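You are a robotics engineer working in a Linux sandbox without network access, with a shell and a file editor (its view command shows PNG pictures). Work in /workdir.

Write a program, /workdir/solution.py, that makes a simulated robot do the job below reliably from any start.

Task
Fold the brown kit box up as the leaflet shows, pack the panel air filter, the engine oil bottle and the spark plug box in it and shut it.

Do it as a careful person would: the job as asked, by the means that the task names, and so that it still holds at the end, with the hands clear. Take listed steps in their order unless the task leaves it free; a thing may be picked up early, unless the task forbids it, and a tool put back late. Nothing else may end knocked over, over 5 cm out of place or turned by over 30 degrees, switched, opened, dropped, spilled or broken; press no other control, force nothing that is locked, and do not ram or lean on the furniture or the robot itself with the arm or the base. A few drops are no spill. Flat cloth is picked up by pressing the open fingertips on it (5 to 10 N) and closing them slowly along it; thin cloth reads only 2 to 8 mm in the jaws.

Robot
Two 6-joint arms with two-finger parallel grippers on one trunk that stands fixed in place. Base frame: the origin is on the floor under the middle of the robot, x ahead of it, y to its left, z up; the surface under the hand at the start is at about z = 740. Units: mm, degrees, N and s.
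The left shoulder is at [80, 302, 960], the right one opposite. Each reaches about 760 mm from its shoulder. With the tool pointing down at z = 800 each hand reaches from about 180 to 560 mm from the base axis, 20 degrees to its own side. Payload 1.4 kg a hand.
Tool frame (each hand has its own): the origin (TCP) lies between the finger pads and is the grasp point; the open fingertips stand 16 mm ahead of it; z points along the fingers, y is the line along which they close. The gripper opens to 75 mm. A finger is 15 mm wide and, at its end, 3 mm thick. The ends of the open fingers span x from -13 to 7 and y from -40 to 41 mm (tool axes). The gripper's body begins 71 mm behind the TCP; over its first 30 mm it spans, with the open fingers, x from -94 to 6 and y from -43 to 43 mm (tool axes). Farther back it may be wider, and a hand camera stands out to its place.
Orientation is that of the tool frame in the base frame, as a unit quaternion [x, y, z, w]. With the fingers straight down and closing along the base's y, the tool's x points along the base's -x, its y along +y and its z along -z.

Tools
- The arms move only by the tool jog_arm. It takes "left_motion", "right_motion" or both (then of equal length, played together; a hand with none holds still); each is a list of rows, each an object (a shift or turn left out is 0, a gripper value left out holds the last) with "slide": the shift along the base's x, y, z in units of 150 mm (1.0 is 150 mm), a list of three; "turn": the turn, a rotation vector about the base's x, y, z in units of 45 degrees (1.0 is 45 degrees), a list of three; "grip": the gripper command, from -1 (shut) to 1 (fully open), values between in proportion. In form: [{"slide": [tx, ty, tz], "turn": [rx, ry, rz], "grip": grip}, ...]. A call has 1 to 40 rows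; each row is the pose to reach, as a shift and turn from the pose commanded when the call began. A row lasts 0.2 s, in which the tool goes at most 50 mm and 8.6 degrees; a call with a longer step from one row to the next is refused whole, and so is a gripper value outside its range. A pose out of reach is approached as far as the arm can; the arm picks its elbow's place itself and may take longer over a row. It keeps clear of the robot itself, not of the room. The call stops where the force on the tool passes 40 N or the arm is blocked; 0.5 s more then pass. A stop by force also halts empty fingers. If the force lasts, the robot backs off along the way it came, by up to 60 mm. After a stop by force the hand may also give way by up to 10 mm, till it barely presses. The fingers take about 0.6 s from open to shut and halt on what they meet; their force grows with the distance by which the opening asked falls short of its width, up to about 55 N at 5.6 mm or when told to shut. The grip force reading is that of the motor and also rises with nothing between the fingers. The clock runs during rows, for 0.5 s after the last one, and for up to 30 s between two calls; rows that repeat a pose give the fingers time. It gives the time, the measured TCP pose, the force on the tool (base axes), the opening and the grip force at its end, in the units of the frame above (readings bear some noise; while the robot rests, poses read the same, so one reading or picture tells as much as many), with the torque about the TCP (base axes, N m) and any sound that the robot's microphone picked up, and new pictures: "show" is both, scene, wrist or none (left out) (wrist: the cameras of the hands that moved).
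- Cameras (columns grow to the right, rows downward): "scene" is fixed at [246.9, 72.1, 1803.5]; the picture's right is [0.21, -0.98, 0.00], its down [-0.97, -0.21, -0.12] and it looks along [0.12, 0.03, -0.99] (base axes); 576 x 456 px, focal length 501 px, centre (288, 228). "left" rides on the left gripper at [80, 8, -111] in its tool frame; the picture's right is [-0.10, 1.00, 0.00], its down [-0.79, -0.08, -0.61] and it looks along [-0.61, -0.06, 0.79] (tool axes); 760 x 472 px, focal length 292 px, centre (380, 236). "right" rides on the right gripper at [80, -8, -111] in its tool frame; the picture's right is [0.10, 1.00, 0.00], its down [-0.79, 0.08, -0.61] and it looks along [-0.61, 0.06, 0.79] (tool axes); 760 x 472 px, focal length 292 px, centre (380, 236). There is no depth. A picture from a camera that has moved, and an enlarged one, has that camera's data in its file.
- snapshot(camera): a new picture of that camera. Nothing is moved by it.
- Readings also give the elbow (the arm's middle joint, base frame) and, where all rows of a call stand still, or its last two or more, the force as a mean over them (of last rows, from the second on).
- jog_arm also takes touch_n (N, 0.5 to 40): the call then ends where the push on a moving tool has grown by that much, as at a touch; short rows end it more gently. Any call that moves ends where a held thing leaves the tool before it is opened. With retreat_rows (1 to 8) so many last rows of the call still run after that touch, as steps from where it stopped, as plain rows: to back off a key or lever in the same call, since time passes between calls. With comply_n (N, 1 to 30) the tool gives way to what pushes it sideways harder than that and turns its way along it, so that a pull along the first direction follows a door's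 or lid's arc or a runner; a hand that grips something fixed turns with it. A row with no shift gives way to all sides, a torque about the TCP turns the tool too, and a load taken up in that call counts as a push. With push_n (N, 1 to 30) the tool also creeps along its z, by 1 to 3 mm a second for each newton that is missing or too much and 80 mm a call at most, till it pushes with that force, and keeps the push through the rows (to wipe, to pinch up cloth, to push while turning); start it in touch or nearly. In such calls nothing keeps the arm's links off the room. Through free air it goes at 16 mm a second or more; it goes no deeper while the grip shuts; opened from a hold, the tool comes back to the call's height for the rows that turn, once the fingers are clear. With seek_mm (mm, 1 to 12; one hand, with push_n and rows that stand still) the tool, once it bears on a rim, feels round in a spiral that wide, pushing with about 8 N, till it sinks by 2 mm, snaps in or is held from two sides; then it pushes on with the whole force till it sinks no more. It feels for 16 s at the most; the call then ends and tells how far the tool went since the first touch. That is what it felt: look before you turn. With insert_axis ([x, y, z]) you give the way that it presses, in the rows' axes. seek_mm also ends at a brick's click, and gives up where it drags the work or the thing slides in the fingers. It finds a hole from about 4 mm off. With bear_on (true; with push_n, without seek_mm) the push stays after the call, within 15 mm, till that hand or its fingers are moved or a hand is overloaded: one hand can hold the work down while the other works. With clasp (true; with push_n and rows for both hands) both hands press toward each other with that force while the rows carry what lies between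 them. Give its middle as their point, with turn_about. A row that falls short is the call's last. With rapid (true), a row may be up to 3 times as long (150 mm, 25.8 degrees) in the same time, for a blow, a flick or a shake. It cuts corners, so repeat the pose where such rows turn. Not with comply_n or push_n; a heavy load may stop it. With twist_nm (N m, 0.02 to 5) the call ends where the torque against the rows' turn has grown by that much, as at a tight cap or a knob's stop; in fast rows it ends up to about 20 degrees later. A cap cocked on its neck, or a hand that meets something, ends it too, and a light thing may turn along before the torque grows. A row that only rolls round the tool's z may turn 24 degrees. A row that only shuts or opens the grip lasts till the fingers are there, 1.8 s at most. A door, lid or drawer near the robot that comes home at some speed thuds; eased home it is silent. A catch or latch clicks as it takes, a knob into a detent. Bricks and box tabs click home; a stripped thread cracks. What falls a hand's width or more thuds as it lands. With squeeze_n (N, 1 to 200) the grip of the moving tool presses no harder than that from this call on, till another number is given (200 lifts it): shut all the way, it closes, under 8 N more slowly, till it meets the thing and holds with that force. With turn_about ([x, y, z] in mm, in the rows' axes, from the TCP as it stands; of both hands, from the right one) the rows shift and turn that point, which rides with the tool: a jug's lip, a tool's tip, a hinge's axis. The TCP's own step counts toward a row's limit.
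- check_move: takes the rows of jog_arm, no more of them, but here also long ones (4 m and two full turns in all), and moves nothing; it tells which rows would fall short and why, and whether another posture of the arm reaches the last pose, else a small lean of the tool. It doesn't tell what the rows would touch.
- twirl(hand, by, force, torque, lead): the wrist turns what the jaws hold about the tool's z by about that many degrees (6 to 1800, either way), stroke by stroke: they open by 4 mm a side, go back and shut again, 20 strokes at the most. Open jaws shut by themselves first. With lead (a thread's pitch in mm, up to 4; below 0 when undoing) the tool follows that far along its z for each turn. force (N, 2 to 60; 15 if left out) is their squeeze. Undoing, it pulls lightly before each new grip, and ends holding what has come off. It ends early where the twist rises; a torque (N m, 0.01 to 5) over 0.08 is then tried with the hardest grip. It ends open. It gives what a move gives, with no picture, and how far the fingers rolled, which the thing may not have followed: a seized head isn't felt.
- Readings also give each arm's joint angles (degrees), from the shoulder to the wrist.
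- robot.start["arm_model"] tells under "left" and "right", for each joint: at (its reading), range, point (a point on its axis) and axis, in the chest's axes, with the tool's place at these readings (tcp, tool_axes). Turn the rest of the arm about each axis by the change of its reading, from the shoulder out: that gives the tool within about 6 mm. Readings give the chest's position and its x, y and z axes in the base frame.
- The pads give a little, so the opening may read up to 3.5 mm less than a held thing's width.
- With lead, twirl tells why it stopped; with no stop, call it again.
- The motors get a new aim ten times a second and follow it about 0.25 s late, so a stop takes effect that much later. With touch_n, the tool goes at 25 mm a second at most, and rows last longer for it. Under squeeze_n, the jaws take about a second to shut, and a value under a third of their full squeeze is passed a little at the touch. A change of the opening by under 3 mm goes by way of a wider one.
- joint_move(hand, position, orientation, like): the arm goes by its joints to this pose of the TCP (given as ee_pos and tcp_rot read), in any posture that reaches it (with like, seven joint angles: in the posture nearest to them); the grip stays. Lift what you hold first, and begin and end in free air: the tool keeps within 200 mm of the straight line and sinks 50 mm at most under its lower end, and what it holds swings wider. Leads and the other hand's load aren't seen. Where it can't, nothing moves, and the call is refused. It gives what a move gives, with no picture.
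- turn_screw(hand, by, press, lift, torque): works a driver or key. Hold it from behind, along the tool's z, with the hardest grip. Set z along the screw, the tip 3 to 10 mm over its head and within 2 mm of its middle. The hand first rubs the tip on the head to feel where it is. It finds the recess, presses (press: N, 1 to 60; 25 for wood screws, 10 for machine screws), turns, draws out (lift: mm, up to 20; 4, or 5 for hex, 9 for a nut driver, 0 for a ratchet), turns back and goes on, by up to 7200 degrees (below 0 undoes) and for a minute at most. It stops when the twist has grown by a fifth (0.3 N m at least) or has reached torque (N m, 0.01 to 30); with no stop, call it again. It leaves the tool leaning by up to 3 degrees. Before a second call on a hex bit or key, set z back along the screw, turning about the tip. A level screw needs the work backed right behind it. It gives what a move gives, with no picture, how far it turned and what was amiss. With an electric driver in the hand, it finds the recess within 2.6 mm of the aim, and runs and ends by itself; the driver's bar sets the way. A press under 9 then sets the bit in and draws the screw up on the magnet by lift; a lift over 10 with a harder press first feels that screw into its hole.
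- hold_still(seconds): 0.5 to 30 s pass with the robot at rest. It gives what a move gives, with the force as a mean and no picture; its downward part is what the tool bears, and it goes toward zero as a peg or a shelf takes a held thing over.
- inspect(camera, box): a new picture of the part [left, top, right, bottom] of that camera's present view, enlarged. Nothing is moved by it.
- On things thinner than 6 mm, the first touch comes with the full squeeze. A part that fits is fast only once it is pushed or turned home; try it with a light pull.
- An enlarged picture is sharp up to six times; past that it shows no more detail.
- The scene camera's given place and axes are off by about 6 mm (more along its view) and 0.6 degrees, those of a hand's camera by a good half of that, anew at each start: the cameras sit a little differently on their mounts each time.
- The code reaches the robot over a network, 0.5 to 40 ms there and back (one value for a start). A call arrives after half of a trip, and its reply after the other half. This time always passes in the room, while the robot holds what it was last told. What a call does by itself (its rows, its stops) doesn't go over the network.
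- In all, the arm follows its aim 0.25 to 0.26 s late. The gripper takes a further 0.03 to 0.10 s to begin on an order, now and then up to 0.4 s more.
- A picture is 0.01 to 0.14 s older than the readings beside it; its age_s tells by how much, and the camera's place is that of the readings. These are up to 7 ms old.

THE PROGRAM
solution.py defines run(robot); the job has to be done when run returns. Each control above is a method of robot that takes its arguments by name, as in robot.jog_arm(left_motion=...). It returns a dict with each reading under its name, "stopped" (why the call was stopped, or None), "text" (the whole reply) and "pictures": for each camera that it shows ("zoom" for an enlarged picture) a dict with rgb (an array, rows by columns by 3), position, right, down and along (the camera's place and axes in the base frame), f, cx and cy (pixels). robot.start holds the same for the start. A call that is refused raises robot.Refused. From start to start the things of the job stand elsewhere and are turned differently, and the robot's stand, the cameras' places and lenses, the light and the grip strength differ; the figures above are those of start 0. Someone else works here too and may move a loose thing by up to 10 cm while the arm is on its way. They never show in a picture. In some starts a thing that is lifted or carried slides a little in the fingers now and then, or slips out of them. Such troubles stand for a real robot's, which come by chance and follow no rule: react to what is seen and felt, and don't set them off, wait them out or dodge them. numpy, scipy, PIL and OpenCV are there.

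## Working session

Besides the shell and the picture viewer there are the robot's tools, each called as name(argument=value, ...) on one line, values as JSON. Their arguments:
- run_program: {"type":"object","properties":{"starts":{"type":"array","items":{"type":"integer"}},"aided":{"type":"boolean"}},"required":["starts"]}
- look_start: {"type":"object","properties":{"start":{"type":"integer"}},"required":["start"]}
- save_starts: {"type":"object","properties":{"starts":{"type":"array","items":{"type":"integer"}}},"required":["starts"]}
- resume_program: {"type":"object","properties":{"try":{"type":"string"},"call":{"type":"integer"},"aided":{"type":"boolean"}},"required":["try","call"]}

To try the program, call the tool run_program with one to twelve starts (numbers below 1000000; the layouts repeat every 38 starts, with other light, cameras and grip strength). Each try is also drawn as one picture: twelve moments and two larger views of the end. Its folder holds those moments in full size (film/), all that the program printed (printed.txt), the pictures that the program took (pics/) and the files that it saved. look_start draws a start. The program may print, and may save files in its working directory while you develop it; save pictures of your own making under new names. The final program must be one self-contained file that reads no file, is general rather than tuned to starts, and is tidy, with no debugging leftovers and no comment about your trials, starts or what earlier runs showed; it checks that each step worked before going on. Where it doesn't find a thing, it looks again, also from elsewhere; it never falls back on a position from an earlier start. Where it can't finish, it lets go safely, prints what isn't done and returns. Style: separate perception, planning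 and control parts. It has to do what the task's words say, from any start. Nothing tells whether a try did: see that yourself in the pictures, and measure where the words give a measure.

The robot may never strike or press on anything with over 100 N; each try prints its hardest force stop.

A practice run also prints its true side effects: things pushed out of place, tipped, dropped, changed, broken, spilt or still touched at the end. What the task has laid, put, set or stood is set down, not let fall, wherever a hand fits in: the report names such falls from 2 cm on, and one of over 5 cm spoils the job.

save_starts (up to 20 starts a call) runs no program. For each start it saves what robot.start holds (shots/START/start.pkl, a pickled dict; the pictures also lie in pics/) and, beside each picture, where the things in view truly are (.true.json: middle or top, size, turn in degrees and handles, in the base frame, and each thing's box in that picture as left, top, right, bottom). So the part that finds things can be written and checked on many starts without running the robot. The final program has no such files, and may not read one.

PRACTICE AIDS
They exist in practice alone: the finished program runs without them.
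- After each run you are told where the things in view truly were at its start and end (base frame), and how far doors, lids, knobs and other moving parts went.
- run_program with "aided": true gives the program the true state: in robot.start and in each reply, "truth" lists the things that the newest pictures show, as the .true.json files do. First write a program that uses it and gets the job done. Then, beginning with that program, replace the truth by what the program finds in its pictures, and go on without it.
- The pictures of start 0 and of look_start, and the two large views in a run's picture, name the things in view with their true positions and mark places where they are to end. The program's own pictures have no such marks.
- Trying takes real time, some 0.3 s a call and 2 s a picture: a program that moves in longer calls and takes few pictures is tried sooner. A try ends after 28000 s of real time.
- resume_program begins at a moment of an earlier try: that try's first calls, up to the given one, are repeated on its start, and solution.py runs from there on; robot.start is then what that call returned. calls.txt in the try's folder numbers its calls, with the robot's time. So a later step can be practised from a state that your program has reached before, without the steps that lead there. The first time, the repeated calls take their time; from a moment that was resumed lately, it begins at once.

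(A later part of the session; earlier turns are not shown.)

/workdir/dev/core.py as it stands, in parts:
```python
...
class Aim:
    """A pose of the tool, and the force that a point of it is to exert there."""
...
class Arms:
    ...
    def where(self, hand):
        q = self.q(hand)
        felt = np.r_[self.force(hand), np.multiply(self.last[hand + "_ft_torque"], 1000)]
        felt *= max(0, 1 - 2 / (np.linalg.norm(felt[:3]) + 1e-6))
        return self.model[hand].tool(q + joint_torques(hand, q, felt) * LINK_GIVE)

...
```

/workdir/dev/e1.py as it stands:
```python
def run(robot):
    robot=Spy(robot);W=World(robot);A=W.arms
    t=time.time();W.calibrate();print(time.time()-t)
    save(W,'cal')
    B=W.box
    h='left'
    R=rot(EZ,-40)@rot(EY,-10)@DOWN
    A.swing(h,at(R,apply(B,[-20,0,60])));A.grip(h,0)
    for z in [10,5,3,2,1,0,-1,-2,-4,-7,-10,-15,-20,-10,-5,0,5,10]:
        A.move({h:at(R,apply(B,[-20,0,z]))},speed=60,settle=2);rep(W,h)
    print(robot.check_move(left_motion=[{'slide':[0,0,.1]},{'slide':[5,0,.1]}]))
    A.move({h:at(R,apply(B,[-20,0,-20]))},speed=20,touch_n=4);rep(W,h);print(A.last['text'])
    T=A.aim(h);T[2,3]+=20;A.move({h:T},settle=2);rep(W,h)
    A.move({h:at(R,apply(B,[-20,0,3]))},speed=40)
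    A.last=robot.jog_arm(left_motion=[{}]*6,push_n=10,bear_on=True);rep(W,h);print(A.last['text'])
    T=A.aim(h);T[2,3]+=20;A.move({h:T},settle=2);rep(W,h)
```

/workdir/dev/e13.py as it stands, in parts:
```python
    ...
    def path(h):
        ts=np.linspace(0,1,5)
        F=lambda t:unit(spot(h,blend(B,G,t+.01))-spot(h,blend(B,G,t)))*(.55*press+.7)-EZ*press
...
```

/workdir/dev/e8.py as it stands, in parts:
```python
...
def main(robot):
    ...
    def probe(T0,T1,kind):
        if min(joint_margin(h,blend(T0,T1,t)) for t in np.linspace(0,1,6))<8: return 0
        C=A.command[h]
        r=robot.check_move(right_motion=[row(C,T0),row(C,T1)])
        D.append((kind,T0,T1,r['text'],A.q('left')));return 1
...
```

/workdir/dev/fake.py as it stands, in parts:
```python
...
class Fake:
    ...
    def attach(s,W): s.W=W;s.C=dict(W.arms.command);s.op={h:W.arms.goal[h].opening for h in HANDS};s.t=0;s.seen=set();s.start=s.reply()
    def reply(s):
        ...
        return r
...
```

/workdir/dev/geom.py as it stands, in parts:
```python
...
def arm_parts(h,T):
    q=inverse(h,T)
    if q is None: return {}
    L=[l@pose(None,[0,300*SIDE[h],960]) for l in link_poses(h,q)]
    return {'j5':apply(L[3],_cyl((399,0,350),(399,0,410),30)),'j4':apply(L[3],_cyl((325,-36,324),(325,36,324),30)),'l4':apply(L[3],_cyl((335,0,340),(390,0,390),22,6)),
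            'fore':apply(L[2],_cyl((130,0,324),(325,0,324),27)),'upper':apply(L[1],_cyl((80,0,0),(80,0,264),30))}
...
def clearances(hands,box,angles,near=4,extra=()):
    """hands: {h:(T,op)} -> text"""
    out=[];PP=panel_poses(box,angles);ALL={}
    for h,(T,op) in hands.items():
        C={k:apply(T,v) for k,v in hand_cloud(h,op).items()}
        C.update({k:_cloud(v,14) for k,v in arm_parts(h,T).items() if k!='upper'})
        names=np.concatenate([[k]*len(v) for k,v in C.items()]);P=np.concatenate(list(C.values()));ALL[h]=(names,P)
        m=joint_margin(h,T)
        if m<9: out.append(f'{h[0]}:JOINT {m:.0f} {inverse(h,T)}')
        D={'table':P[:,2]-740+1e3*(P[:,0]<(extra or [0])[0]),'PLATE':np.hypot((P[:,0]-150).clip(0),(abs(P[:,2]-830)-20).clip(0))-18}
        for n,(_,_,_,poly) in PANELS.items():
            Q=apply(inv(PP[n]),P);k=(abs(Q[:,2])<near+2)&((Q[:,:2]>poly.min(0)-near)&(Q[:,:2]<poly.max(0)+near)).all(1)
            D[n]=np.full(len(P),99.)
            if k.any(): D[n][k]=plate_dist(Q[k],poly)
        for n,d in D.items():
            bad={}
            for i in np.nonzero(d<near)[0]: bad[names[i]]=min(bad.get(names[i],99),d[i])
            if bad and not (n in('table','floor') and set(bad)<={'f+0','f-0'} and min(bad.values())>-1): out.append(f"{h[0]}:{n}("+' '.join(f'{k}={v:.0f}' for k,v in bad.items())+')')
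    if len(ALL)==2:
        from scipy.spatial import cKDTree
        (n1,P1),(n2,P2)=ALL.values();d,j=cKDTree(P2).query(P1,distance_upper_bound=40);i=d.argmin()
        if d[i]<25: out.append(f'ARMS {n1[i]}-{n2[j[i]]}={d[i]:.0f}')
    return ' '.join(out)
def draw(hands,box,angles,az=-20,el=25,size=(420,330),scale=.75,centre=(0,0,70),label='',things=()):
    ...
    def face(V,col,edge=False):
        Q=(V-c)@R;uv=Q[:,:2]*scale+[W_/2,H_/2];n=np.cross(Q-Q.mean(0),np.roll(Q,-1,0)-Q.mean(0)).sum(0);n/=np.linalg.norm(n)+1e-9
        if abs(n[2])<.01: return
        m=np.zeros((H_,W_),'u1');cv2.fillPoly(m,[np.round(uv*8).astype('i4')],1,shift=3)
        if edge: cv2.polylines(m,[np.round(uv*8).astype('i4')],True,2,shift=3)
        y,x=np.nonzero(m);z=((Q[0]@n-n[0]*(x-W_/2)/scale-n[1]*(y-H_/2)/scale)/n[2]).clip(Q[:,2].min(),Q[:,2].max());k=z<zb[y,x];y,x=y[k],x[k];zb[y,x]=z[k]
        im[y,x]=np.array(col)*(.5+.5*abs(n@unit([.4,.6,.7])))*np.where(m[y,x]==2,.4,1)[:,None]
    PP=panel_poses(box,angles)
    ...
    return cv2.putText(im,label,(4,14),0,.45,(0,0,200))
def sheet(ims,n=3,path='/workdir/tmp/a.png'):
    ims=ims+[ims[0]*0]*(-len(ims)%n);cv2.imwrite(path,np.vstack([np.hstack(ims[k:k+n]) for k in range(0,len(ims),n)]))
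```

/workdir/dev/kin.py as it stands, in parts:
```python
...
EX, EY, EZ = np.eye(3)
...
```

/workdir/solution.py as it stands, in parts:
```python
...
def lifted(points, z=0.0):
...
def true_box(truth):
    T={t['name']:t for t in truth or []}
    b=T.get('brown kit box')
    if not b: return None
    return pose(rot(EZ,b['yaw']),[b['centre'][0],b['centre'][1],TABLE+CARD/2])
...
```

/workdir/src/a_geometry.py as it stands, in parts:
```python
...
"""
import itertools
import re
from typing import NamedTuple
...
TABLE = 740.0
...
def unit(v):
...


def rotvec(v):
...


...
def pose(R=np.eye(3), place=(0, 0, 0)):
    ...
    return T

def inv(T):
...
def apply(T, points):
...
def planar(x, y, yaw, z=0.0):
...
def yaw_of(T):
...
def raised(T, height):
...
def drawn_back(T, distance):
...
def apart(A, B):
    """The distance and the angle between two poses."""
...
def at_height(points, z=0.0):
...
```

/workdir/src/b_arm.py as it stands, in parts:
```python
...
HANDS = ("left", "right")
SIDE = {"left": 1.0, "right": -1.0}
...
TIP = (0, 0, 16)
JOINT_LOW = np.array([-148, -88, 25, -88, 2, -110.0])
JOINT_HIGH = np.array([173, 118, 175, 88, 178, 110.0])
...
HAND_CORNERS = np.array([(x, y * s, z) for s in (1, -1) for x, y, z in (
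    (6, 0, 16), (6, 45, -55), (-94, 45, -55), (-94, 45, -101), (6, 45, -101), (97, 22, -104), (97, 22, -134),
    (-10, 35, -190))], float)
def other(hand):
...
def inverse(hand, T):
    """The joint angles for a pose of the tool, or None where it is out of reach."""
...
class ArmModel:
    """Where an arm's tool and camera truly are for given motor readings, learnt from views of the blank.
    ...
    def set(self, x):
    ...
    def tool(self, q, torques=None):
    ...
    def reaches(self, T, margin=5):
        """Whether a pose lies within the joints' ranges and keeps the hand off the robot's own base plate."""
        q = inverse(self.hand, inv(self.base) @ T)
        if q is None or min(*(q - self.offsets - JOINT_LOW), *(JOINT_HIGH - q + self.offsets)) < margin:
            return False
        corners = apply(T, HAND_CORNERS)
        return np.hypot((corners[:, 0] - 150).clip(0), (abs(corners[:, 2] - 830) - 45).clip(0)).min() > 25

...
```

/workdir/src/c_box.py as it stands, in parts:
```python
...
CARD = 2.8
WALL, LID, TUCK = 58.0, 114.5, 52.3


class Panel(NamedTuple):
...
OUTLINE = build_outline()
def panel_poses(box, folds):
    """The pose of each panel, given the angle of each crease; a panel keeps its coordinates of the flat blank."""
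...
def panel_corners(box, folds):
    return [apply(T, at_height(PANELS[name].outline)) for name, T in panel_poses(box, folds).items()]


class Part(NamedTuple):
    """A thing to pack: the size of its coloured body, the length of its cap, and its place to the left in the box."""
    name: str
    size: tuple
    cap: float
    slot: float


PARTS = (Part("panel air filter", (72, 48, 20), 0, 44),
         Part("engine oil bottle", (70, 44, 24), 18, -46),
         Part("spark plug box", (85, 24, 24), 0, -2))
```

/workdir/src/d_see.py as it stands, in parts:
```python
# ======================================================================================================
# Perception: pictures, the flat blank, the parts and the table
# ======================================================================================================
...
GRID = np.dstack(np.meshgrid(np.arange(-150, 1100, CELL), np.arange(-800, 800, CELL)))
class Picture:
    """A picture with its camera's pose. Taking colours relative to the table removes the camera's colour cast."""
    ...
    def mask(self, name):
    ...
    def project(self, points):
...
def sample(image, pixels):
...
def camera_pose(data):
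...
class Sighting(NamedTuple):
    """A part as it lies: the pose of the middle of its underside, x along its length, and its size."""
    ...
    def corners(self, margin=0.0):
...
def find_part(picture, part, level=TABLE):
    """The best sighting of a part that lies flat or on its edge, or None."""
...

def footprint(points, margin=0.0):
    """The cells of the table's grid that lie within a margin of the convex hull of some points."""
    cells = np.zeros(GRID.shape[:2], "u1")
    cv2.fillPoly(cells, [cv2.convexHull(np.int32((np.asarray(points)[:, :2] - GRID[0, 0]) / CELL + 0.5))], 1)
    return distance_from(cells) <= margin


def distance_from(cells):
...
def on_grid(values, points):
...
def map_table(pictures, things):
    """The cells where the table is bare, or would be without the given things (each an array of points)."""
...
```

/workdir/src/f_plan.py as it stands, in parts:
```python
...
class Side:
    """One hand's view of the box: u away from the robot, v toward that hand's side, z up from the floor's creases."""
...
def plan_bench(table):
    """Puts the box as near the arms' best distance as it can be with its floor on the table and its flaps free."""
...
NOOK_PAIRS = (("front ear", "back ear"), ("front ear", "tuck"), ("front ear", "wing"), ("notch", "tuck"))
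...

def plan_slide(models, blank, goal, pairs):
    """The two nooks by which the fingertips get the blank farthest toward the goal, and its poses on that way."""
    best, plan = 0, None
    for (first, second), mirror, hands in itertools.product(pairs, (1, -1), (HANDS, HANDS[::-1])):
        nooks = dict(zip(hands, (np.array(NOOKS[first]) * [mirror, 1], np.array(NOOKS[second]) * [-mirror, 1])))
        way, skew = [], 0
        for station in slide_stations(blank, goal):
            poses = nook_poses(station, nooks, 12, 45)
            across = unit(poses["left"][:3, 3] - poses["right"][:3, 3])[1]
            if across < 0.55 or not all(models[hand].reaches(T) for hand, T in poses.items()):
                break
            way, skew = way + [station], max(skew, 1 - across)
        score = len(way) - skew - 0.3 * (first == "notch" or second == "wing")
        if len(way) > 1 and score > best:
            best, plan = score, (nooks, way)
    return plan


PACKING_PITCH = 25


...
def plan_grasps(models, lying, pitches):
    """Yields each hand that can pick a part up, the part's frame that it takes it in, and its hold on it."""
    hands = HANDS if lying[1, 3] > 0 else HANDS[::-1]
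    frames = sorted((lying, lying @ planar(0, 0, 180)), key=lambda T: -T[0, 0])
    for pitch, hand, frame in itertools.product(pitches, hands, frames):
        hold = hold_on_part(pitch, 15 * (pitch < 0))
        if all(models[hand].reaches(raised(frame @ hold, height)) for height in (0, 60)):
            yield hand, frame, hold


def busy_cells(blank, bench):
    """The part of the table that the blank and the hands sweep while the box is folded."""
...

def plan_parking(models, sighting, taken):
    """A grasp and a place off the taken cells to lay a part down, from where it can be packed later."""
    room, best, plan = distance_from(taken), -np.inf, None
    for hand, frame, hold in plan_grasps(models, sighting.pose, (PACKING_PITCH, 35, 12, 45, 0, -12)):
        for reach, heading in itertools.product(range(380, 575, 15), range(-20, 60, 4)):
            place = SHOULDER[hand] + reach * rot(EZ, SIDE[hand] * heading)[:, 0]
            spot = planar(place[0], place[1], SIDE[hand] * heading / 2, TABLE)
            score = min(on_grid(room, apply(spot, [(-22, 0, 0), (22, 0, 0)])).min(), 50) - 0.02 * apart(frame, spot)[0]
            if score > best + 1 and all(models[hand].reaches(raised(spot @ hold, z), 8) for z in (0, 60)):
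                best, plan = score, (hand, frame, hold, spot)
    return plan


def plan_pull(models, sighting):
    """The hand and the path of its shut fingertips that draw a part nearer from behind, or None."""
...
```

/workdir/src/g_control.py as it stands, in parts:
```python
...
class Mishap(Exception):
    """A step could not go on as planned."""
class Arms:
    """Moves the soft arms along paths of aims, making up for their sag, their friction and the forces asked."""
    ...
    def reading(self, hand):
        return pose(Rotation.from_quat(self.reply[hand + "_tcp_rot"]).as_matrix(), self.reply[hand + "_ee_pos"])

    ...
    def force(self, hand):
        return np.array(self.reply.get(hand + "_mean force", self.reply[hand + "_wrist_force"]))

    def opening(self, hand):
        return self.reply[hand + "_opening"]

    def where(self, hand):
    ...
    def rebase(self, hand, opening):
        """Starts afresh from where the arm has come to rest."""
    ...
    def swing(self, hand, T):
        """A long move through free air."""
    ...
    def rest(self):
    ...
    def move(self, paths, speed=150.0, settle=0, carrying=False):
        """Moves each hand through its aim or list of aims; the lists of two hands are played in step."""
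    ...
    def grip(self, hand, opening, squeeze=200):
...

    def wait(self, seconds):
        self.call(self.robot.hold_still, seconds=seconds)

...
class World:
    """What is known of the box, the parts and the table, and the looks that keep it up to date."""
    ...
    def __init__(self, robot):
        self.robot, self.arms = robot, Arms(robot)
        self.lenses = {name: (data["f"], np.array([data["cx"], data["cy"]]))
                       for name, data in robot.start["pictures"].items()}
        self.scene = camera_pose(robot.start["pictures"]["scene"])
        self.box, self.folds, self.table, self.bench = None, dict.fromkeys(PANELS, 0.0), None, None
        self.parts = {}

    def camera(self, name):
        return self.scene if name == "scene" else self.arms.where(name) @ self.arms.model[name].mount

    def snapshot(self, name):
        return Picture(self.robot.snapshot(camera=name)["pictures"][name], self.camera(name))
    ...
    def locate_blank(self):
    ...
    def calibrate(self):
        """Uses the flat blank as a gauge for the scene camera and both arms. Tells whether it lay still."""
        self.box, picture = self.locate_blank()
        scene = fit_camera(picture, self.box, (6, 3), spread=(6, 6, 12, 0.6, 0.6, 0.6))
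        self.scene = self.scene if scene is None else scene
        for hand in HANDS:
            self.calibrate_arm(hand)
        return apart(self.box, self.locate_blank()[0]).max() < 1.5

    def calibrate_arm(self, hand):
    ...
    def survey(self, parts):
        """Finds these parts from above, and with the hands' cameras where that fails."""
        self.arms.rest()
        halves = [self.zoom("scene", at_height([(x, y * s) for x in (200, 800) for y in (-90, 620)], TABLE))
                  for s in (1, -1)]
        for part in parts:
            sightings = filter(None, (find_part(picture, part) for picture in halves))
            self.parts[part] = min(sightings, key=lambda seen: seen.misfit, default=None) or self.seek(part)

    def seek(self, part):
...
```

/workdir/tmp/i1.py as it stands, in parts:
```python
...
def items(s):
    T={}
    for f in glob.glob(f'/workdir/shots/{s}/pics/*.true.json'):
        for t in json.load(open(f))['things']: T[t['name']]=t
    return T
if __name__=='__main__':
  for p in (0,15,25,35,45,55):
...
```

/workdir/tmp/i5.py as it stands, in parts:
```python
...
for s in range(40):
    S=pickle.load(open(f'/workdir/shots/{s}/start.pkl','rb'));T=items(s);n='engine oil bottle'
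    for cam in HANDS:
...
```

```bash
cd /workdir; mkdir -p dev_old2 && mv dev/* dev_old2/ && cp solution.py dev_old2/solution_old.py
python3 - <<'E'
import re
def sub(f,a,b,n=1):
    s=open(f).read(); assert a in s,(f,a); open(f,'w').write(s.replace(a,b,n))
sub('src/a_geometry.py','import itertools\n','import collections\nimport itertools\n')
sub('src/b_arm.py','corners = apply(T, HAND_CORNERS)','corners = apply(inv(self.base) @ T, HAND_CORNERS)')
sub('src/c_box.py','''WALL, LID, TUCK = 58.0, 114.5, 52.3
''','''WALL, LID, TUCK = 58.0, 114.5, 52.3
WALL_UP, EAR_IN = 58, 80  # the least angles of a wall that is up and of an ear that is in
''')
sub('src/c_box.py','''class Part(NamedTuple):''','''def gape_of(folds):
    """The angle by which the lid stands open."""
    return 181 - folds["back"] - folds["lid"]


def side_stands(folds, side):
    return folds[side + " outer"] > 80


class Part(NamedTuple):''')
sub('src/d_see.py','''def footprint(points''','''def lies_in_box(picture, part, box):
    """Whether a good share of a part is seen through the open top of the box."""
    mouth = apply(box, at_height(np.dstack(np.meshgrid(np.arange(-82.0, 83), np.arange(-56.0, 57))), WALL))
    return sample(picture.mask(part.name), picture.project(mouth)).sum() > 0.15 * part.size[0] * part.size[1]


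def footprint(points''')
sub('src/f_plan.py','''def plan_slide(models, blank, goal, pairs):''','''def plan_slide(models, blank, goal, table, pairs):''')
sub('src/f_plan.py','''    best, plan = 0, None
    for (first''','''    room, best, plan = distance_from(~table), 0, None
    for (first''')
sub('src/f_plan.py','''            if across < 0.55 or not all(models[hand].reaches(T) for hand, T in poses.items()):
''','''            footing = on_grid(room, [apply(T, TIP) for T in poses.values()]).min()
            if across < 0.55 or footing < 14 or not all(models[hand].reaches(T) for hand, T in poses.items()):
''')
sub('src/f_plan.py','PACKING_PITCH = 25\n','PACKING_PITCH, HOVER, PART_SQUEEZE = 25, 60, 25\n')
sub('src/f_plan.py','for height in (0, 60)):','for height in (0, HOVER)):')
sub('src/f_plan.py','for z in (0, 60)):','for z in (0, HOVER)):')
sub('src/f_plan.py','''def plan_parking(''','''def taken_cells(world, part):
    others = [footprint(seen.corners(), 22) for known, seen in world.parts.items() if known != part]
    return np.any([~world.table, busy_cells(world.box, world.bench), *others], axis=0)


def plan_parking(''')
sub('src/g_control.py','''    def wait(self, seconds):''','''    def pinch(self, hand, what, squeeze=200):
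        self.grip(hand, 0, squeeze)
        if not 1.2 < self.opening(hand) < 16:
            raise Mishap(f"the {hand} hand missed {what}")

    def wait(self, seconds):''')
sub('src/g_control.py','''        self.parts = {}
''','''        self.parts, self.clicks = {}, dict.fromkeys(HANDS, 0)
''')
sub('src/g_control.py','''        return apart(self.box, self.locate_blank()[0]).max() < 1.5
''','''        shift = -np.mean([model.x[:3] for model in self.arms.model.values()], axis=0) * [1, 1, 0]
        self.scene, gauge = pose(place=shift) @ self.scene, pose(place=shift) @ self.box
        for hand, model in self.arms.model.items():
            model.set(np.r_[model.x[:3] + shift, model.x[3:]])
            self.arms.rebase(hand, 75)
        self.box = self.locate_blank()[0]
        return apart(self.box, gauge).max() < 1.5
''')
sub('src/g_control.py','''        for part in parts:
            sightings = filter(None, (find_part(picture, part) for picture in halves))
            self.parts[part] = min(sightings, key=lambda seen: seen.misfit, default=None) or self.seek(part)
''','''        self.parts = {}
        for part in parts:
            if not any(lies_in_box(picture, part, self.box) for picture in halves):
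                sightings = filter(None, (find_part(picture, part) for picture in halves))
                self.parts[part] = min(sightings, key=lambda seen: seen.misfit, default=None) or self.seek(part)
''')
E
cat > src/e_fit.py <<'E'
def fit_box(pictures, box, folds, expected):
    return box, {**folds, **expected}


E
cat > dev/harness.py <<'E'


# ---------------- development harness ----------------
import pickle, os, time, builtins, traceback, sys
np.set_printoptions(precision=1, suppress=True, linewidth=220)
LIVE=os.getcwd()!='/workdir'
TRUE={'front wall':'front','back wall':'back','lid':'lid','tuck flap':'tuck'}
SHORT={'front':'F','back':'B','lid':'lid','tuck':'tuck'}
PIV={'front':(0,-59),'back':(0,59),'lid':(0,117),'tuck':(0,231.5)}
for _h,_s in (('left',-1),('right',1)):
    for _a,_b,_c,_p in (('lid wing','wing','w',(82,173.2)),('front ear','front ear','Fe',(90,-89)),('back ear','back ear','Be',(90,89)),('outer wall','outer','o',(93.2,0)),('wall top','rim','t',(151.2,0)),('inner wall','inner','i',(158,0))):
        TRUE[f'{_h} {_a}']=f'{_h} {_b}';SHORT[f'{_h} {_b}']=_h[0].upper()+_c;PIV[f'{_h} {_b}']=(_p[0]*_s,_p[1])
def _w(f,a):
    with open(f if LIVE else '/dev/stdout','a') as o: builtins.print(re.sub(r'\[ ','[',re.sub(' +',' ',' '.join(map(str,a)))), file=o)
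def detail(*a):
    if LIVE or '-v' in sys.argv: _w('detail.txt',a)
def print(*a):
    _w('log.txt',a)
    if LIVE: detail('#',*a)
class Spy:
    def __init__(s, robot, state=None):
        s.r, s.start, s.Refused = robot, robot.start, robot.Refused
        s.st=state or dict(n=0,things={},G=None,said={});s.fresh=[];s.take(robot.start)
    def take(s,out):
        if out.get('truth') is not None:
            s.fresh=out['truth']
            for t in out['truth']: s.st['things'][t['name']]=dict(t,n=s.st['n'])
    def __getattr__(s, name):
        f = getattr(s.r, name)
        def g(**k):
            try: out = f(**k)
            except s.Refused: s.st['n']+=REFUSED_COUNTS; raise
            s.st['n'] += 1; s.take(out)
            for key in out:
                if not key.startswith(('left_','right_','chest','text','truth','pictures','clock','stopped','taken','stops so')) and 'times;' not in key and 'joints allow' not in key: print('  NOTE', s.st['n'], key[:110], str(out[key])[:90])
            if out.get('stopped'): detail('  STOP',s.st['n'],out['stopped'][:110])
            return out
        return g
    def folds(s,age=1e9): return {TRUE[k[14:]]:t['now'] for k,t in s.st['things'].items() if k[14:] in TRUE and s.st['n']-t['n']<=age}
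    def box(s,age=3,raw=False):
        T={k:t for k,t in s.st['things'].items() if s.st['n']-t['n']<=age};b=s.st['things'].get('brown kit box')
        if not b: return None
        PP=panel_poses(pose(),s.folds());P=[(apply(PP[TRUE[k[14:]]],[*PIV[TRUE[k[14:]]],0]),t['pivot']) for k,t in T.items() if k[14:] in TRUE and 'wing' not in k]
        x=[*b['centre'][:2],b['yaw']]
        if len(P)>2:
            a,c=map(np.array,zip(*P));x=least_squares(lambda y:np.r_[(apply(planar(*y),a)-c)[:,:2].ravel(),(y-x)*('brown kit box' in T)],x,loss='soft_l1').x
        B=planar(*x,TABLE+CARD/2)
        return B if raw or s.st['G'] is None else s.st['G']@B
    def changes(s):
        now={SHORT[k]:round(v) for k,v in s.folds().items()};b=s.st['things'].get('brown kit box');said=s.st['said']
        if b: now.update(x=round(b['centre'][0]),y=round(b['centre'][1]),z=round(b['centre'][2]),yaw=round(b['yaw']),tilt=b['tilt'])
        out=[f'{k}={v}' for k,v in now.items() if abs(v-said.get(k,0))>=2 and not said.update({k:v})]
        for p in PARTS:
            t=s.st['things'].get(p.name)
            if t and np.abs(np.subtract(t['centre'],said.get(p.name,0))).max()>2: said[p.name]=t['centre'];out.append(f"{p.name.split()[1]}{np.int32(t['centre'])}{t['yaw']:.0f}t{t['tilt']}")
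        return ' '.join(out)
REFUSED_COUNTS=1
def xyy(B): return f'({B[0,3]:.1f},{B[1,3]:.1f},{yaw_of(B):.1f})'
def fstr(f): return ' '.join(f'{v}={f[k]:.0f}' for k,v in SHORT.items() if abs(f.get(k,0))>1.6)
def _plain(o):
    c=type(o).__name__
    if c in globals() and isinstance(o,tuple): return ('__t',c,tuple(_plain(v) for v in o))
    if c in globals() and hasattr(o,'__dict__'): return ('__o',c,{k:_plain(v) for k,v in o.__dict__.items() if k!='robot'})
    return {_plain(k):_plain(v) for k,v in o.items() if k!='pictures'} if isinstance(o,dict) else [_plain(v) for v in o] if isinstance(o,list) else o
def _back(o):
    if isinstance(o,tuple) and o and isinstance(o[0],str) and o[0]=='__t':
        if o[1]=='Part': return next(p for p in PARTS if p.name==o[2][0])
        return globals()[o[1]](*map(_back,o[2]))
    if isinstance(o,tuple) and o and isinstance(o[0],str) and o[0]=='__o':
        x=object.__new__(globals()[o[1]]);x.__dict__.update(_back(o[2]));return x
    return {_back(k):_back(v) for k,v in o.items()} if isinstance(o,dict) else [_back(v) for v in o] if isinstance(o,list) else o
def save(W):
    import zlib
    if LIVE: pickle.dump((W.robot.st['n'],zlib.compress(pickle.dumps((W.robot.st,_plain(W))))),open('ck.pkl','ab'))
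def load(robot,name,call):
    import zlib
    f=open(f'/workdir/runs/{name}/ck.pkl','rb');n=-1
    while n<call: n,d=pickle.load(f)
    assert n==call,n
    st,d=pickle.loads(zlib.decompress(d));W=_back(d)
    if robot: W.robot=W.arms.robot=Spy(robot,st)
    return W
_call=Arms.call
def _logged(A,control,**k):
    stop=_call(A,control,**k);W=Spy.W;out=[]
    if W.box is None: return stop
    fr=[f for f in traceback.extract_stack() if f.name not in ('_logged','play','move','swing','grip','pinch','wait')][-1]
    for h in HANDS:
        if h+'_motion' in k or abs(A.reply[h+'_ee_pos'][1])<330:
            S=Side(W.box,h);f=lambda v:(S.axes.T@v)*[1,S.sign,1];tip=apply(A.where(h),TIP)
            out.append(f"{h[0]}{f(tip-S.centre).round().astype(int)}F{f(-A.force(h)).round().astype(int)}o{A.opening(h):.1f}")
    detail(A.robot.st['n'],fr.name,'SW' if 'like' in k else '',*out,A.robot.changes())
    return stop
Arms.call=_logged
_pinit=Picture.__init__
def _pi(s,data,camera): _pinit(s,data,camera);s.data=data
Picture.__init__=_pi
_fit=fit_box
USE_TRUTH=True
def fit_box(pictures,box,folds,expected):
    R=Spy.W.robot;t=time.process_time();B,F=_fit(pictures,box,folds,expected);t=time.process_time()-t;Bt=R.box();Ft={**folds,**R.folds()}
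    if LIVE: pickle.dump(dict(pics=[dict(png=cv2.imencode('.png',p.data['rgb'])[1],f=p.data['f'],cx=p.data['cx'],cy=p.data['cy'],camera=p.camera) for p in pictures],box=box,folds=folds,expected=expected,true_box=Bt,true_folds=Ft,fresh=list(R.folds(3)),got=(B,F),n=R.st['n']),open(f"look_{R.st['n']:04d}.pkl",'wb'))
    if Bt is None: print('   est',xyy(B),fstr(F),f'{t:.1f}s');return B,F
    print('   true',xyy(Bt),fstr(Ft),'' if USE_TRUTH==2 else f"| err {xyy(inv(Bt)@B)} {fstr({k:F[k]-v for k,v in R.folds(3).items() if abs(F[k]-v)>3})} {t:.1f}s")
    return (Bt,Ft) if USE_TRUTH else (B,F)
_next=next_step
STOP_AT=None
def next_step(W):
    R=W.robot
    if R.st['G'] is None and R.box() is not None: R.st['G']=W.box@inv(R.box(9,True));print('frame',xyy(R.st['G']),'box',xyy(W.box),'bench',W.bench.crosswise[0,3],W.bench.facing[0,3])
    step=_next(W);save(W)
    print(R.st['n'],f"{W.arms.reply.get('clock',0):.0f}s",step and step.name)
    if step and STOP_AT and re.search(STOP_AT,step.name): return None
    return step
RESUME=None
_run=run
_winit=World.__init__
def _wi(s,robot): Spy.W=s;_winit(s,robot)
World.__init__=_wi
def run(robot):
    t=time.time()
    try:
        if RESUME:
            Spy.W=W=load(robot,*RESUME)
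            if type(robot).__name__=='Fake': robot.attach(W)
            globals().get('main',work)(W)
        else: _run(Spy(robot))
    except Exception as e: print('EXC',*[f'{f.name}:{f.lineno}' for f in traceback.extract_tb(e.__traceback__)][-5:],repr(e)[:300])
    print('end call',Spy.W.robot.st['n'],f"clock {Spy.W.arms.reply.get('clock',0):.0f}",'real',round(time.time()-t))
    if LIVE and QUIET: robot.inspect(camera='scene',box=[0,0,20,20])
QUIET=True
E
cat > mk <<'E'
#!/bin/bash
# usage: ./mk 'python settings' [extra files]   |   ./mk final
cd /workdir
if [ "$1" = final ]; then cat src/*.py > solution.py; else s="$1"; shift; (cat src/*.py dev/harness.py "$@"; echo "$s") > solution.py; fi
(cat src/*.py dev/harness.py dev/geom.py) > lib.py
python3 -c "import solution" && python3 -m pyflakes solution.py 2>/dev/null | head
E
cat > lg <<'E'
#!/bin/bash
cd /workdir; for d in $(ls -d runs/* | tail -${1:-1}); do echo "== $d"; cut -c1-${W:-220} $d/log.txt | tail -${N:-70}; done
E
python3 - <<'E'
s=open('/workdir/dev_old2/geom.py').read()
s=s.replace("L=[l@pose(None,[0,300*SIDE[h],960])","L=[l@pose(place=[0,300*SIDE[h],960])").replace('lifted(','at_height(').replace("unit([.4,.6,.7])","unit(np.array([.4,.6,.7]))")
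s+='''
def joint_margin(h,T):
    q=inverse(h,T)
    return -99 if q is None else min(*(q-JOINT_LOW),*(JOINT_HIGH-q))
'''
s=s.replace('f"{h[0]}:{n}("','f"{h[0]}:{SHORT.get(n,n)}("')
open('/workdir/dev/geom.py','w').write(s)
E
./mk ''; cat > tmp/p1.py <<'E'
# offline plan check on all layouts: parking and sliding
import sys;sys.path.insert(0,'/workdir')
from lib import *
import json,glob
def items(s):
    T={}
    for f in glob.glob(f'/workdir/shots/{s}/pics/*.true.json'):
        for t in json.load(open(f))['things']: T[t['name']]=t
    return T
class Wd: pass
def world(s):
    st=pickle.load(open(f'/workdir/shots/{s}/start.pkl','rb'));T=items(s);b=T['brown kit box'];W=Wd()
    W.box=planar(*b['centre'][:2],b['yaw'],741.4)
    W.parts={p:Sighting(0,planar(*T[p.name]['centre'][:2],T[p.name]['yaw'],740),np.array(T[p.name]['size'])) for p in PARTS if p.name in T}
    pics=[Picture(d,camera_pose(d)) for n,d in st['pictures'].items()]
    things=[apply(W.box,at_height(OUTLINE))]+[x.corners() for x in W.parts.values()]
    W.table=map_table(pics[:1],things);W.table|=footprint(GRID[W.table])&(GRID[...,0]<560)
    W.bench=plan_bench(W.table);W.M={h:ArmModel(h,pose()) for h in HANDS};return W
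if __name__=='__main__':
  ims=[]
  for s in range(38):
    W=world(s);o=f'{s} {xyy(W.box)} bench {W.bench.crosswise[0,3]:.0f} ';t=time.time()
    im=np.uint8(np.dstack([W.table*150,W.table*150+busy_cells(W.box,W.bench)*60,footprint(apply(W.box,at_height(OUTLINE)))*150]))
    for p in sorted(W.parts,key=lambda p:W.parts[p].pose[0,3]):
        im[footprint(W.parts[p].corners())]=(0,0,255)
        if (footprint(W.parts[p].corners())&busy_cells(W.box,W.bench)).any():
            tk=taken_cells(W,p);pl=plan_parking(W.M,W.parts[p],tk)
            if pl is None: o+=f"[{p.name[:3]} pull {plan_pull(W.M,W.parts[p]) is not None}]";continue
            W.parts[p]=W.parts[p]._replace(pose=pl[3]);o+=f'[{p.name[:3]} {on_grid(distance_from(tk),pl[3][:2,3])[0]:.0f}]';im[footprint(W.parts[p].corners())]=(0,255,255)
    ims.append(cv2.putText(np.ascontiguousarray(im.transpose(1,0,2)[::-1,::-1][30:260,30:370]),str(s),(5,25),0,.9,(255,255,255),2))
    for k in range(8):
        if not (apart(W.box,W.bench.crosswise)>(22,6)).any(): break
        pl=plan_slide(W.M,W.box,W.bench.crosswise,W.table,NOOK_PAIRS)
        if pl is None: o+=' NOSLIDE';break
        W.box=pl[1][-1];o+=f' s{len(pl[1])}'
    print(o,f'{time.time()-t:.1f}s')
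  sheet([cv2.resize(i,None,fx=.62,fy=.62,interpolation=cv2.INTER_AREA) for i in ims],7)
E
python3 tmp/p1.py
```

```text
0 (296.0,149.0,-89.0) bench 410 [spa 54][eng 78] NOSLIDE 0.4s
1 (417.0,-51.0,91.0) bench 410 [spa 54][eng 64][pan 60] s12 s13 0.5s
2 (366.0,91.0,28.0) bench 435 [eng 32][spa 59][pan 38] s6 s12 s13 0.5s
3 (272.0,66.0,-81.0) bench 375 [pan 66][eng 77] NOSLIDE 0.3s
4 (531.0,-28.0,101.0) bench 440 [eng 65] s9 s13 0.2s
5 (447.0,116.0,-91.0) bench 420 [spa 76][eng 66] s10 s13 0.3s
6 (499.0,-140.0,5.0) bench 410 [eng 70][spa 54] s8 s10 s13 0.4s
7 (501.0,-46.0,132.0) bench 410 [spa 54][pan 69][eng 67] s13 0.6s
8 (441.0,-35.0,-117.0) bench 410 [eng 57][spa 56] s12 0.4s
9 (463.0,31.0,-121.0) bench 410 [pan 54][spa pull True] s13 0.3s
10 (417.0,90.0,-85.0) bench 410 [spa 54][eng 70] s12 s13 0.3s
11 (412.0,-45.0,-153.0) bench 410 [spa 54][eng 81] s13 0.3s
12 (327.0,-94.0,-92.0) bench 390 [pan 30][eng 64][spa 59] s13 0.4s
13 (381.0,-143.0,-4.0) bench 410 [spa 76][eng 71][pan 60] s8 s13 0.7s
14 (386.0,91.0,119.0) bench 410 [spa 54][eng 78][pan 71] s13 0.5s
15 (469.0,-19.0,-164.0) bench 410 [eng 58][pan 54] s13 0.4s
16 (349.0,-46.0,-108.0) bench 410 [pan 54][eng 76][spa pull True] s13 0.4s
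17 (374.0,-10.0,-64.0) bench 405 [eng 70][spa 54] s12 s13 0.4s
18 (253.0,-5.0,-81.0) bench 445 [spa 54][eng 60][pan 59] NOSLIDE 0.7s
19 (384.0,-169.0,83.0) bench 410 [spa 60][pan 76][eng 67] s13 0.7s
20 (395.0,50.0,-103.0) bench 410 [spa 54][eng 67] s13 0.3s
21 (500.0,77.0,169.0) bench 410 [spa 54] s13 0.3s
22 (483.0,-96.0,43.0) bench 410 [pan 54] s7 s13 0.3s
23 (405.0,12.0,-105.0) bench 410 [pan 77][eng 61] s13 0.3s
24 (434.0,23.0,121.0) bench 410 [eng 78][spa 56] s13 0.3s
25 (418.0,-51.0,-137.0) bench 410 [eng 76][spa 60][pan pull True] s13 0.4s
26 (351.0,-29.0,-103.0) bench 410 [spa 54][eng 62][pan 58] s13 0.6s
27 (361.0,-11.0,42.0) bench 410 [spa 52][eng 76][pan 72] s7 s13 0.4s
28 (467.0,11.0,131.0) bench 410 [spa 54][eng 78] s13 0.4s
29 (475.0,-73.0,50.0) bench 410 [eng 76][pan 71][spa 58] s7 s13 0.6s
30 (407.0,-93.0,-50.0) bench 410 [pan 54][eng 59][spa 60] s6 s13 0.7s
31 (382.0,48.0,-114.0) bench 410 [spa 78][eng 69][pan 68] s13 0.4s
32 (388.0,-102.0,112.0) bench 395 [spa 75][eng 76][pan 66] s13 0.6s
33 (459.0,-99.0,49.0) bench 410 [pan 54] s7 s8 s13 0.3s
34 (484.0,0.0,66.0) bench 410 [eng 60][spa 54] s10 s13 0.4s
35 (424.0,38.0,178.0) bench 410 [spa 54][eng 78][pan 60] s13 0.5s
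36 (393.0,-56.0,-39.0) bench 410 [spa 56][pan 72][eng 62] s7 s13 0.5s
37 (426.0,-120.0,-72.0) bench 410 [spa 47][eng 77][pan pull True] s13 0.5s
```

View /workdir/tmp/a.png

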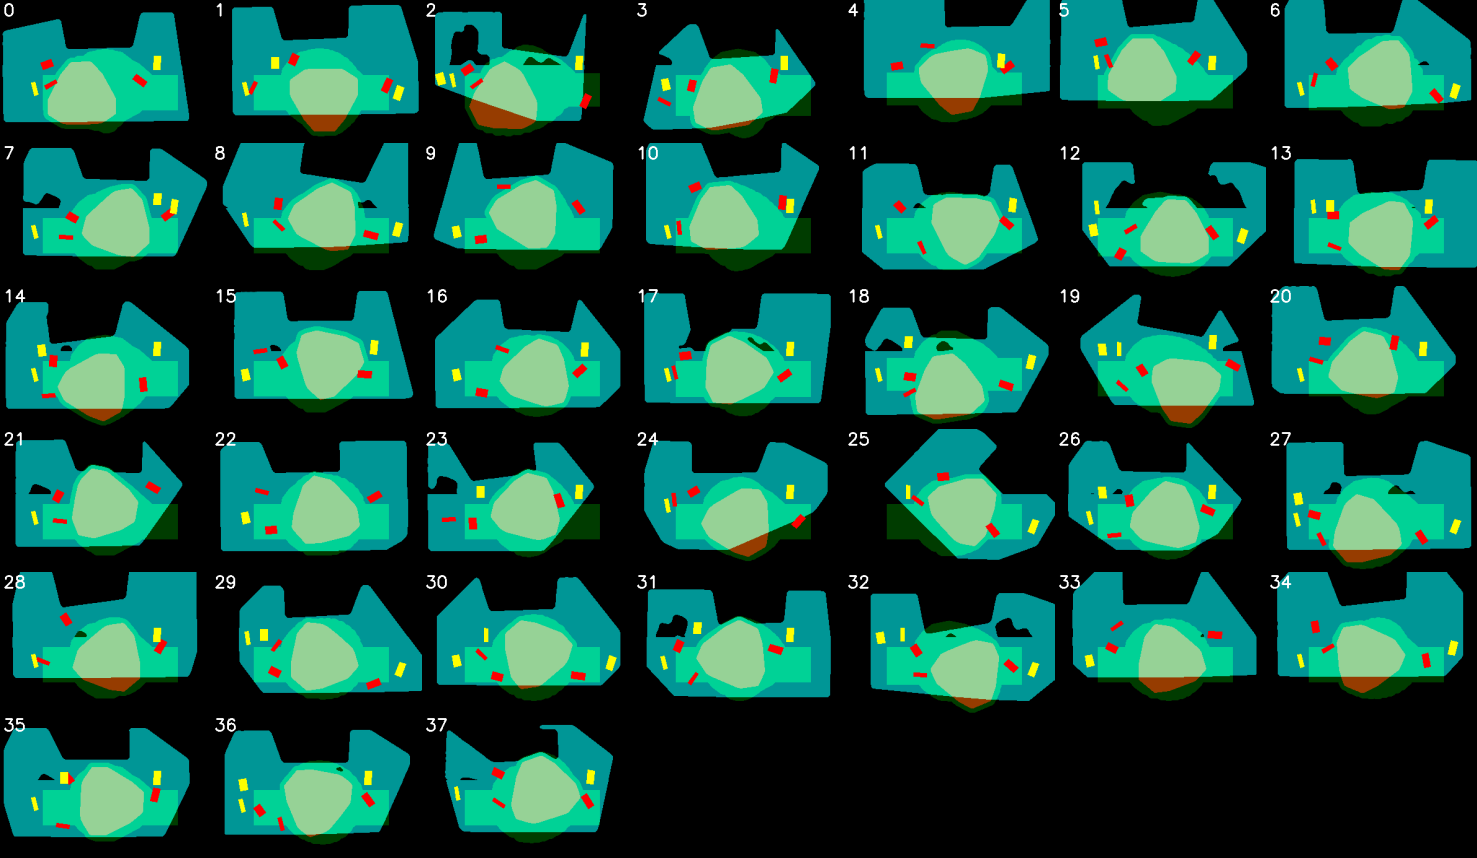

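```bash
cd /workdir; cat > dev/ed.py <<'E'
import glob
def sub(a,b,n=1):
    hits=[f for f in glob.glob('/workdir/src/*.py') if a in open(f).read()]
    assert len(hits)==1,(hits,a)
    s=open(hits[0]).read(); assert n!=1 or s.count(a)==1,(s.count(a),a); open(hits[0],'w').write(s.replace(a,b))
def block(start,end,new):
    hits=[f for f in glob.glob('/workdir/src/*.py') if start in open(f).read()]
    assert len(hits)==1,(hits,start)
    s=open(hits[0]).read(); assert s.count(start)==1,start; i=s.index(start); j=s.index(end,i+len(start)) if end else len(s); open(hits[0],'w').write(s[:i]+new+s[j:])
E
cat > ed <<'E'
#!/bin/bash
cd /workdir; (echo "from dev.ed import *"; cat) | python3 -
E
chmod +x ed; ./ed <<'E'
sub('''        tilt = np.clip((np.hypot(*(place - SHOULDER[hand])[:2]) - 420) / 4.5, 0, 50)
''','''        reach = np.hypot(*(place - SHOULDER[hand])[:2])
        tilt = np.interp(reach, (420, 645), (0, 50)) + np.interp(place[0], (165, 240), (-42, 0))
''')
sub('place + 1.5 * sin(tilt) * EZ','place + 1.5 * abs(sin(tilt)) * EZ')
E
cat > dev/fake.py <<'E'
import sys;sys.path.insert(0,'/workdir');sys.path.insert(0,'/workdir/tmp')
import lib as S,builtins
from lib import *
import p1
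class Fake:
    class Refused(Exception): pass
    def __init__(s,n):
        s.start=pickle.load(open(f'/workdir/shots/{n}/start.pkl','rb'));s.t=0;s.seen=set();s.op={h:75 for h in HANDS};s.C=dict(REST);s.start.update(s.reply());s.width=2.2
    def reply(s):
        r={'stopped':None,'clock':s.t}
        for h in HANDS: r.update({h+'_ee_pos':s.C[h][:3,3],h+'_tcp_rot':Rotation.from_matrix(s.C[h][:3,:3]).as_quat(),h+'_wrist_force':[0,0,0],h+'_ft_torque':[0,0,0],h+'_opening':max(s.op[h],getattr(s,'width',2)),h+'_grip_force':0})
        return r
    def check(s,h,T):
        c=apply(T,HAND_CORNERS);pl=np.hypot((c[:,0]-150).clip(0),(abs(c[:,2]-830)-45).clip(0)).min();m=joint_margin(h,T);n=Spy.W.robot.st['n']
        if (m<5 or pl<20) and (n,h) not in s.seen: s.seen.add((n,h));builtins.print('!',n+1,h,'margin',round(m),'plate',round(pl),inverse(h,T),[f'{f.name}:{f.line[:50]}' for f in traceback.extract_stack() if 'arms.' in f.line][-1])
    def jog_arm(s,**k):
        for h in HANDS:
            C=P=s.C[h]
            for row in k.get(h+'_motion',[]):
                T=pose(rotvec(np.array(row.get('turn',[0,0,0]))*np.pi/4)@C[:3,:3],C[:3,3]+150*np.array(row.get('slide',[0,0,0])));g=apart(P,T);P=T
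                assert g[0]<50 and g[1]<8.6,('step',g);s.check(h,T)
                if 'grip' in row: s.op[h]=(row['grip']+1)*37.5
            s.C[h]=P
        s.t+=.5+.2*len(k.get('left_motion') or k['right_motion']);return s.reply()
    def joint_move(s,hand,position,orientation,like):
        W=Spy.W;T=pose(Rotation.from_quat(orientation).as_matrix(),position);a,b=inverse(hand,s.C[hand]),inverse(hand,T);home=apart(T,REST[hand])[0]<30
        folds={**W.folds,**(s.step.folds if home else {})};M=W.arms.model
        for t in np.linspace(0,1,9) if '-c' in sys.argv else ():
            o=other(hand);c=clearances({hand:(M[hand].tool(a+t*(b-a)),s.op[hand]),o:(M[o].tool(inverse(o,s.C[o])),s.op[o])},W.box,folds,near=10)
            c=' '.join(re.findall(hand[0]+r':[^:]*\)|ARMS.*',c))
            if c: builtins.print('  swing',Spy.W.robot.st['n']+1,'home' if home else 'out',t,c)
        s.C[hand]=T;s.check(hand,T);s.t+=1.8;return s.reply()
    def hold_still(s,seconds): s.t+=seconds;return s.reply()
n=int(([a for a in sys.argv[1:] if a.isdigit()]+[26])[0])
f=Fake(n);W=World(Spy(f));w=p1.world(n);W.box,W.parts,W.table,W.bench=w.box,w.parts,w.table,w.bench
World.snapshot=lambda s,h:None
S.find_part=lambda pic,part:W.parts[part]
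exec(open('/workdir/dev/fake_extra.py').read())
while step:=S._next(W):
    builtins.print(W.robot.st['n'],round(f.t),step.name);f.step=step
    f.width=W.parts[step.arguments[0]].size[1] if step.skill in(park_part,pack_part) else 2.2
    if step.skill==park_part: pl=plan_parking(W.arms.model,W.parts[step.arguments[0]],taken_cells(W,step.arguments[0]))
    step.skill(W,*step.arguments);W.arms.rest();W.folds.update(step.folds)
    if step.skill==park_part: W.parts[step.arguments[0]]=W.parts[step.arguments[0]]._replace(pose=pl[3])
    if step.skill==pack_part: del W.parts[step.arguments[0]]
    if step.skill==fold_side_wall: W.clicks[step.arguments[0]]=2
builtins.print('dry ok',W.robot.st['n'],round(f.t),'s')
E
touch dev/fake_extra.py; ./mk ''; python3 tmp/p1.py | grep -E "NOSL|^(0|3|18) "; python3 dev/fake.py -c
```

```text
0 (296.0,149.0,-89.0) bench 410 [spa 54][eng 78] s13 0.4s
3 (272.0,66.0,-81.0) bench 375 [pan 66][eng 77] NOSLIDE 0.3s
18 (253.0,-5.0,-81.0) bench 445 [spa 54][eng 60][pan 59] s3 s12 s13 0.7s
0 0 move the spark plug box aside
11 15 move the engine oil bottle aside
21 27 move the panel air filter aside
31 39 slide the blank between the hands
42 58 pry the front wall off the table
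61 85 pry the lid off the table
80 116 fold the back wall up
105 159 fold the front wall up
120 196 turn the box to face the robot
128 211 fold the left ears in
144 252 fold the right ears in
160 294 roll the left side wall over
  swing 167 out 1.0 ARMS body-j5=13
  swing 172 out 0.0 ARMS f+3-j5=12
190 335 roll the right side wall over
  swing 191 out 1.0 l:tuck(f-3=7 body=9)
  swing 211 home 0.0 l:tuck(f-3=8 body=10)
212 365 pack the panel air filter
225 381 pack the engine oil bottle
238 397 pack the spark plug box
251 414 fold the wings in and lower the lid
! 261 left margin 3 plate 332 [  6.9  49.9  47.2  84.6  49.5 -81.3] check:if (m<5 or pl<20) and (n,h) not in s.seen: s.seen.
274 454 tuck the flap in and shut the lid
dry ok 295 486 s
```

```bash
cd /workdir; ./ed <<'E'
sub('''    world.arms.swing(hand, raised(T, 80))
    world.arms.move({hand: [Aim(raised(T, 54), opening=50)] * 3 + [T]})''','''    world.arms.swing(hand, drawn_back(T, 85))
    world.arms.move({hand: [Aim(drawn_back(T, 60), opening=50)] * 3 + [T]})''')
sub('self.arms.move({self.hand: raised(self.T, 75)})','self.arms.move({self.hand: [raised(self.T, 48), raised(drawn_back(self.T, 40), 48)]})')
sub('*stages[-1], 90)','*stages[-1], 82)')
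E
./mk 'STOP_AT="pry";USE_TRUTH=2'
```

```text
(no output)
```

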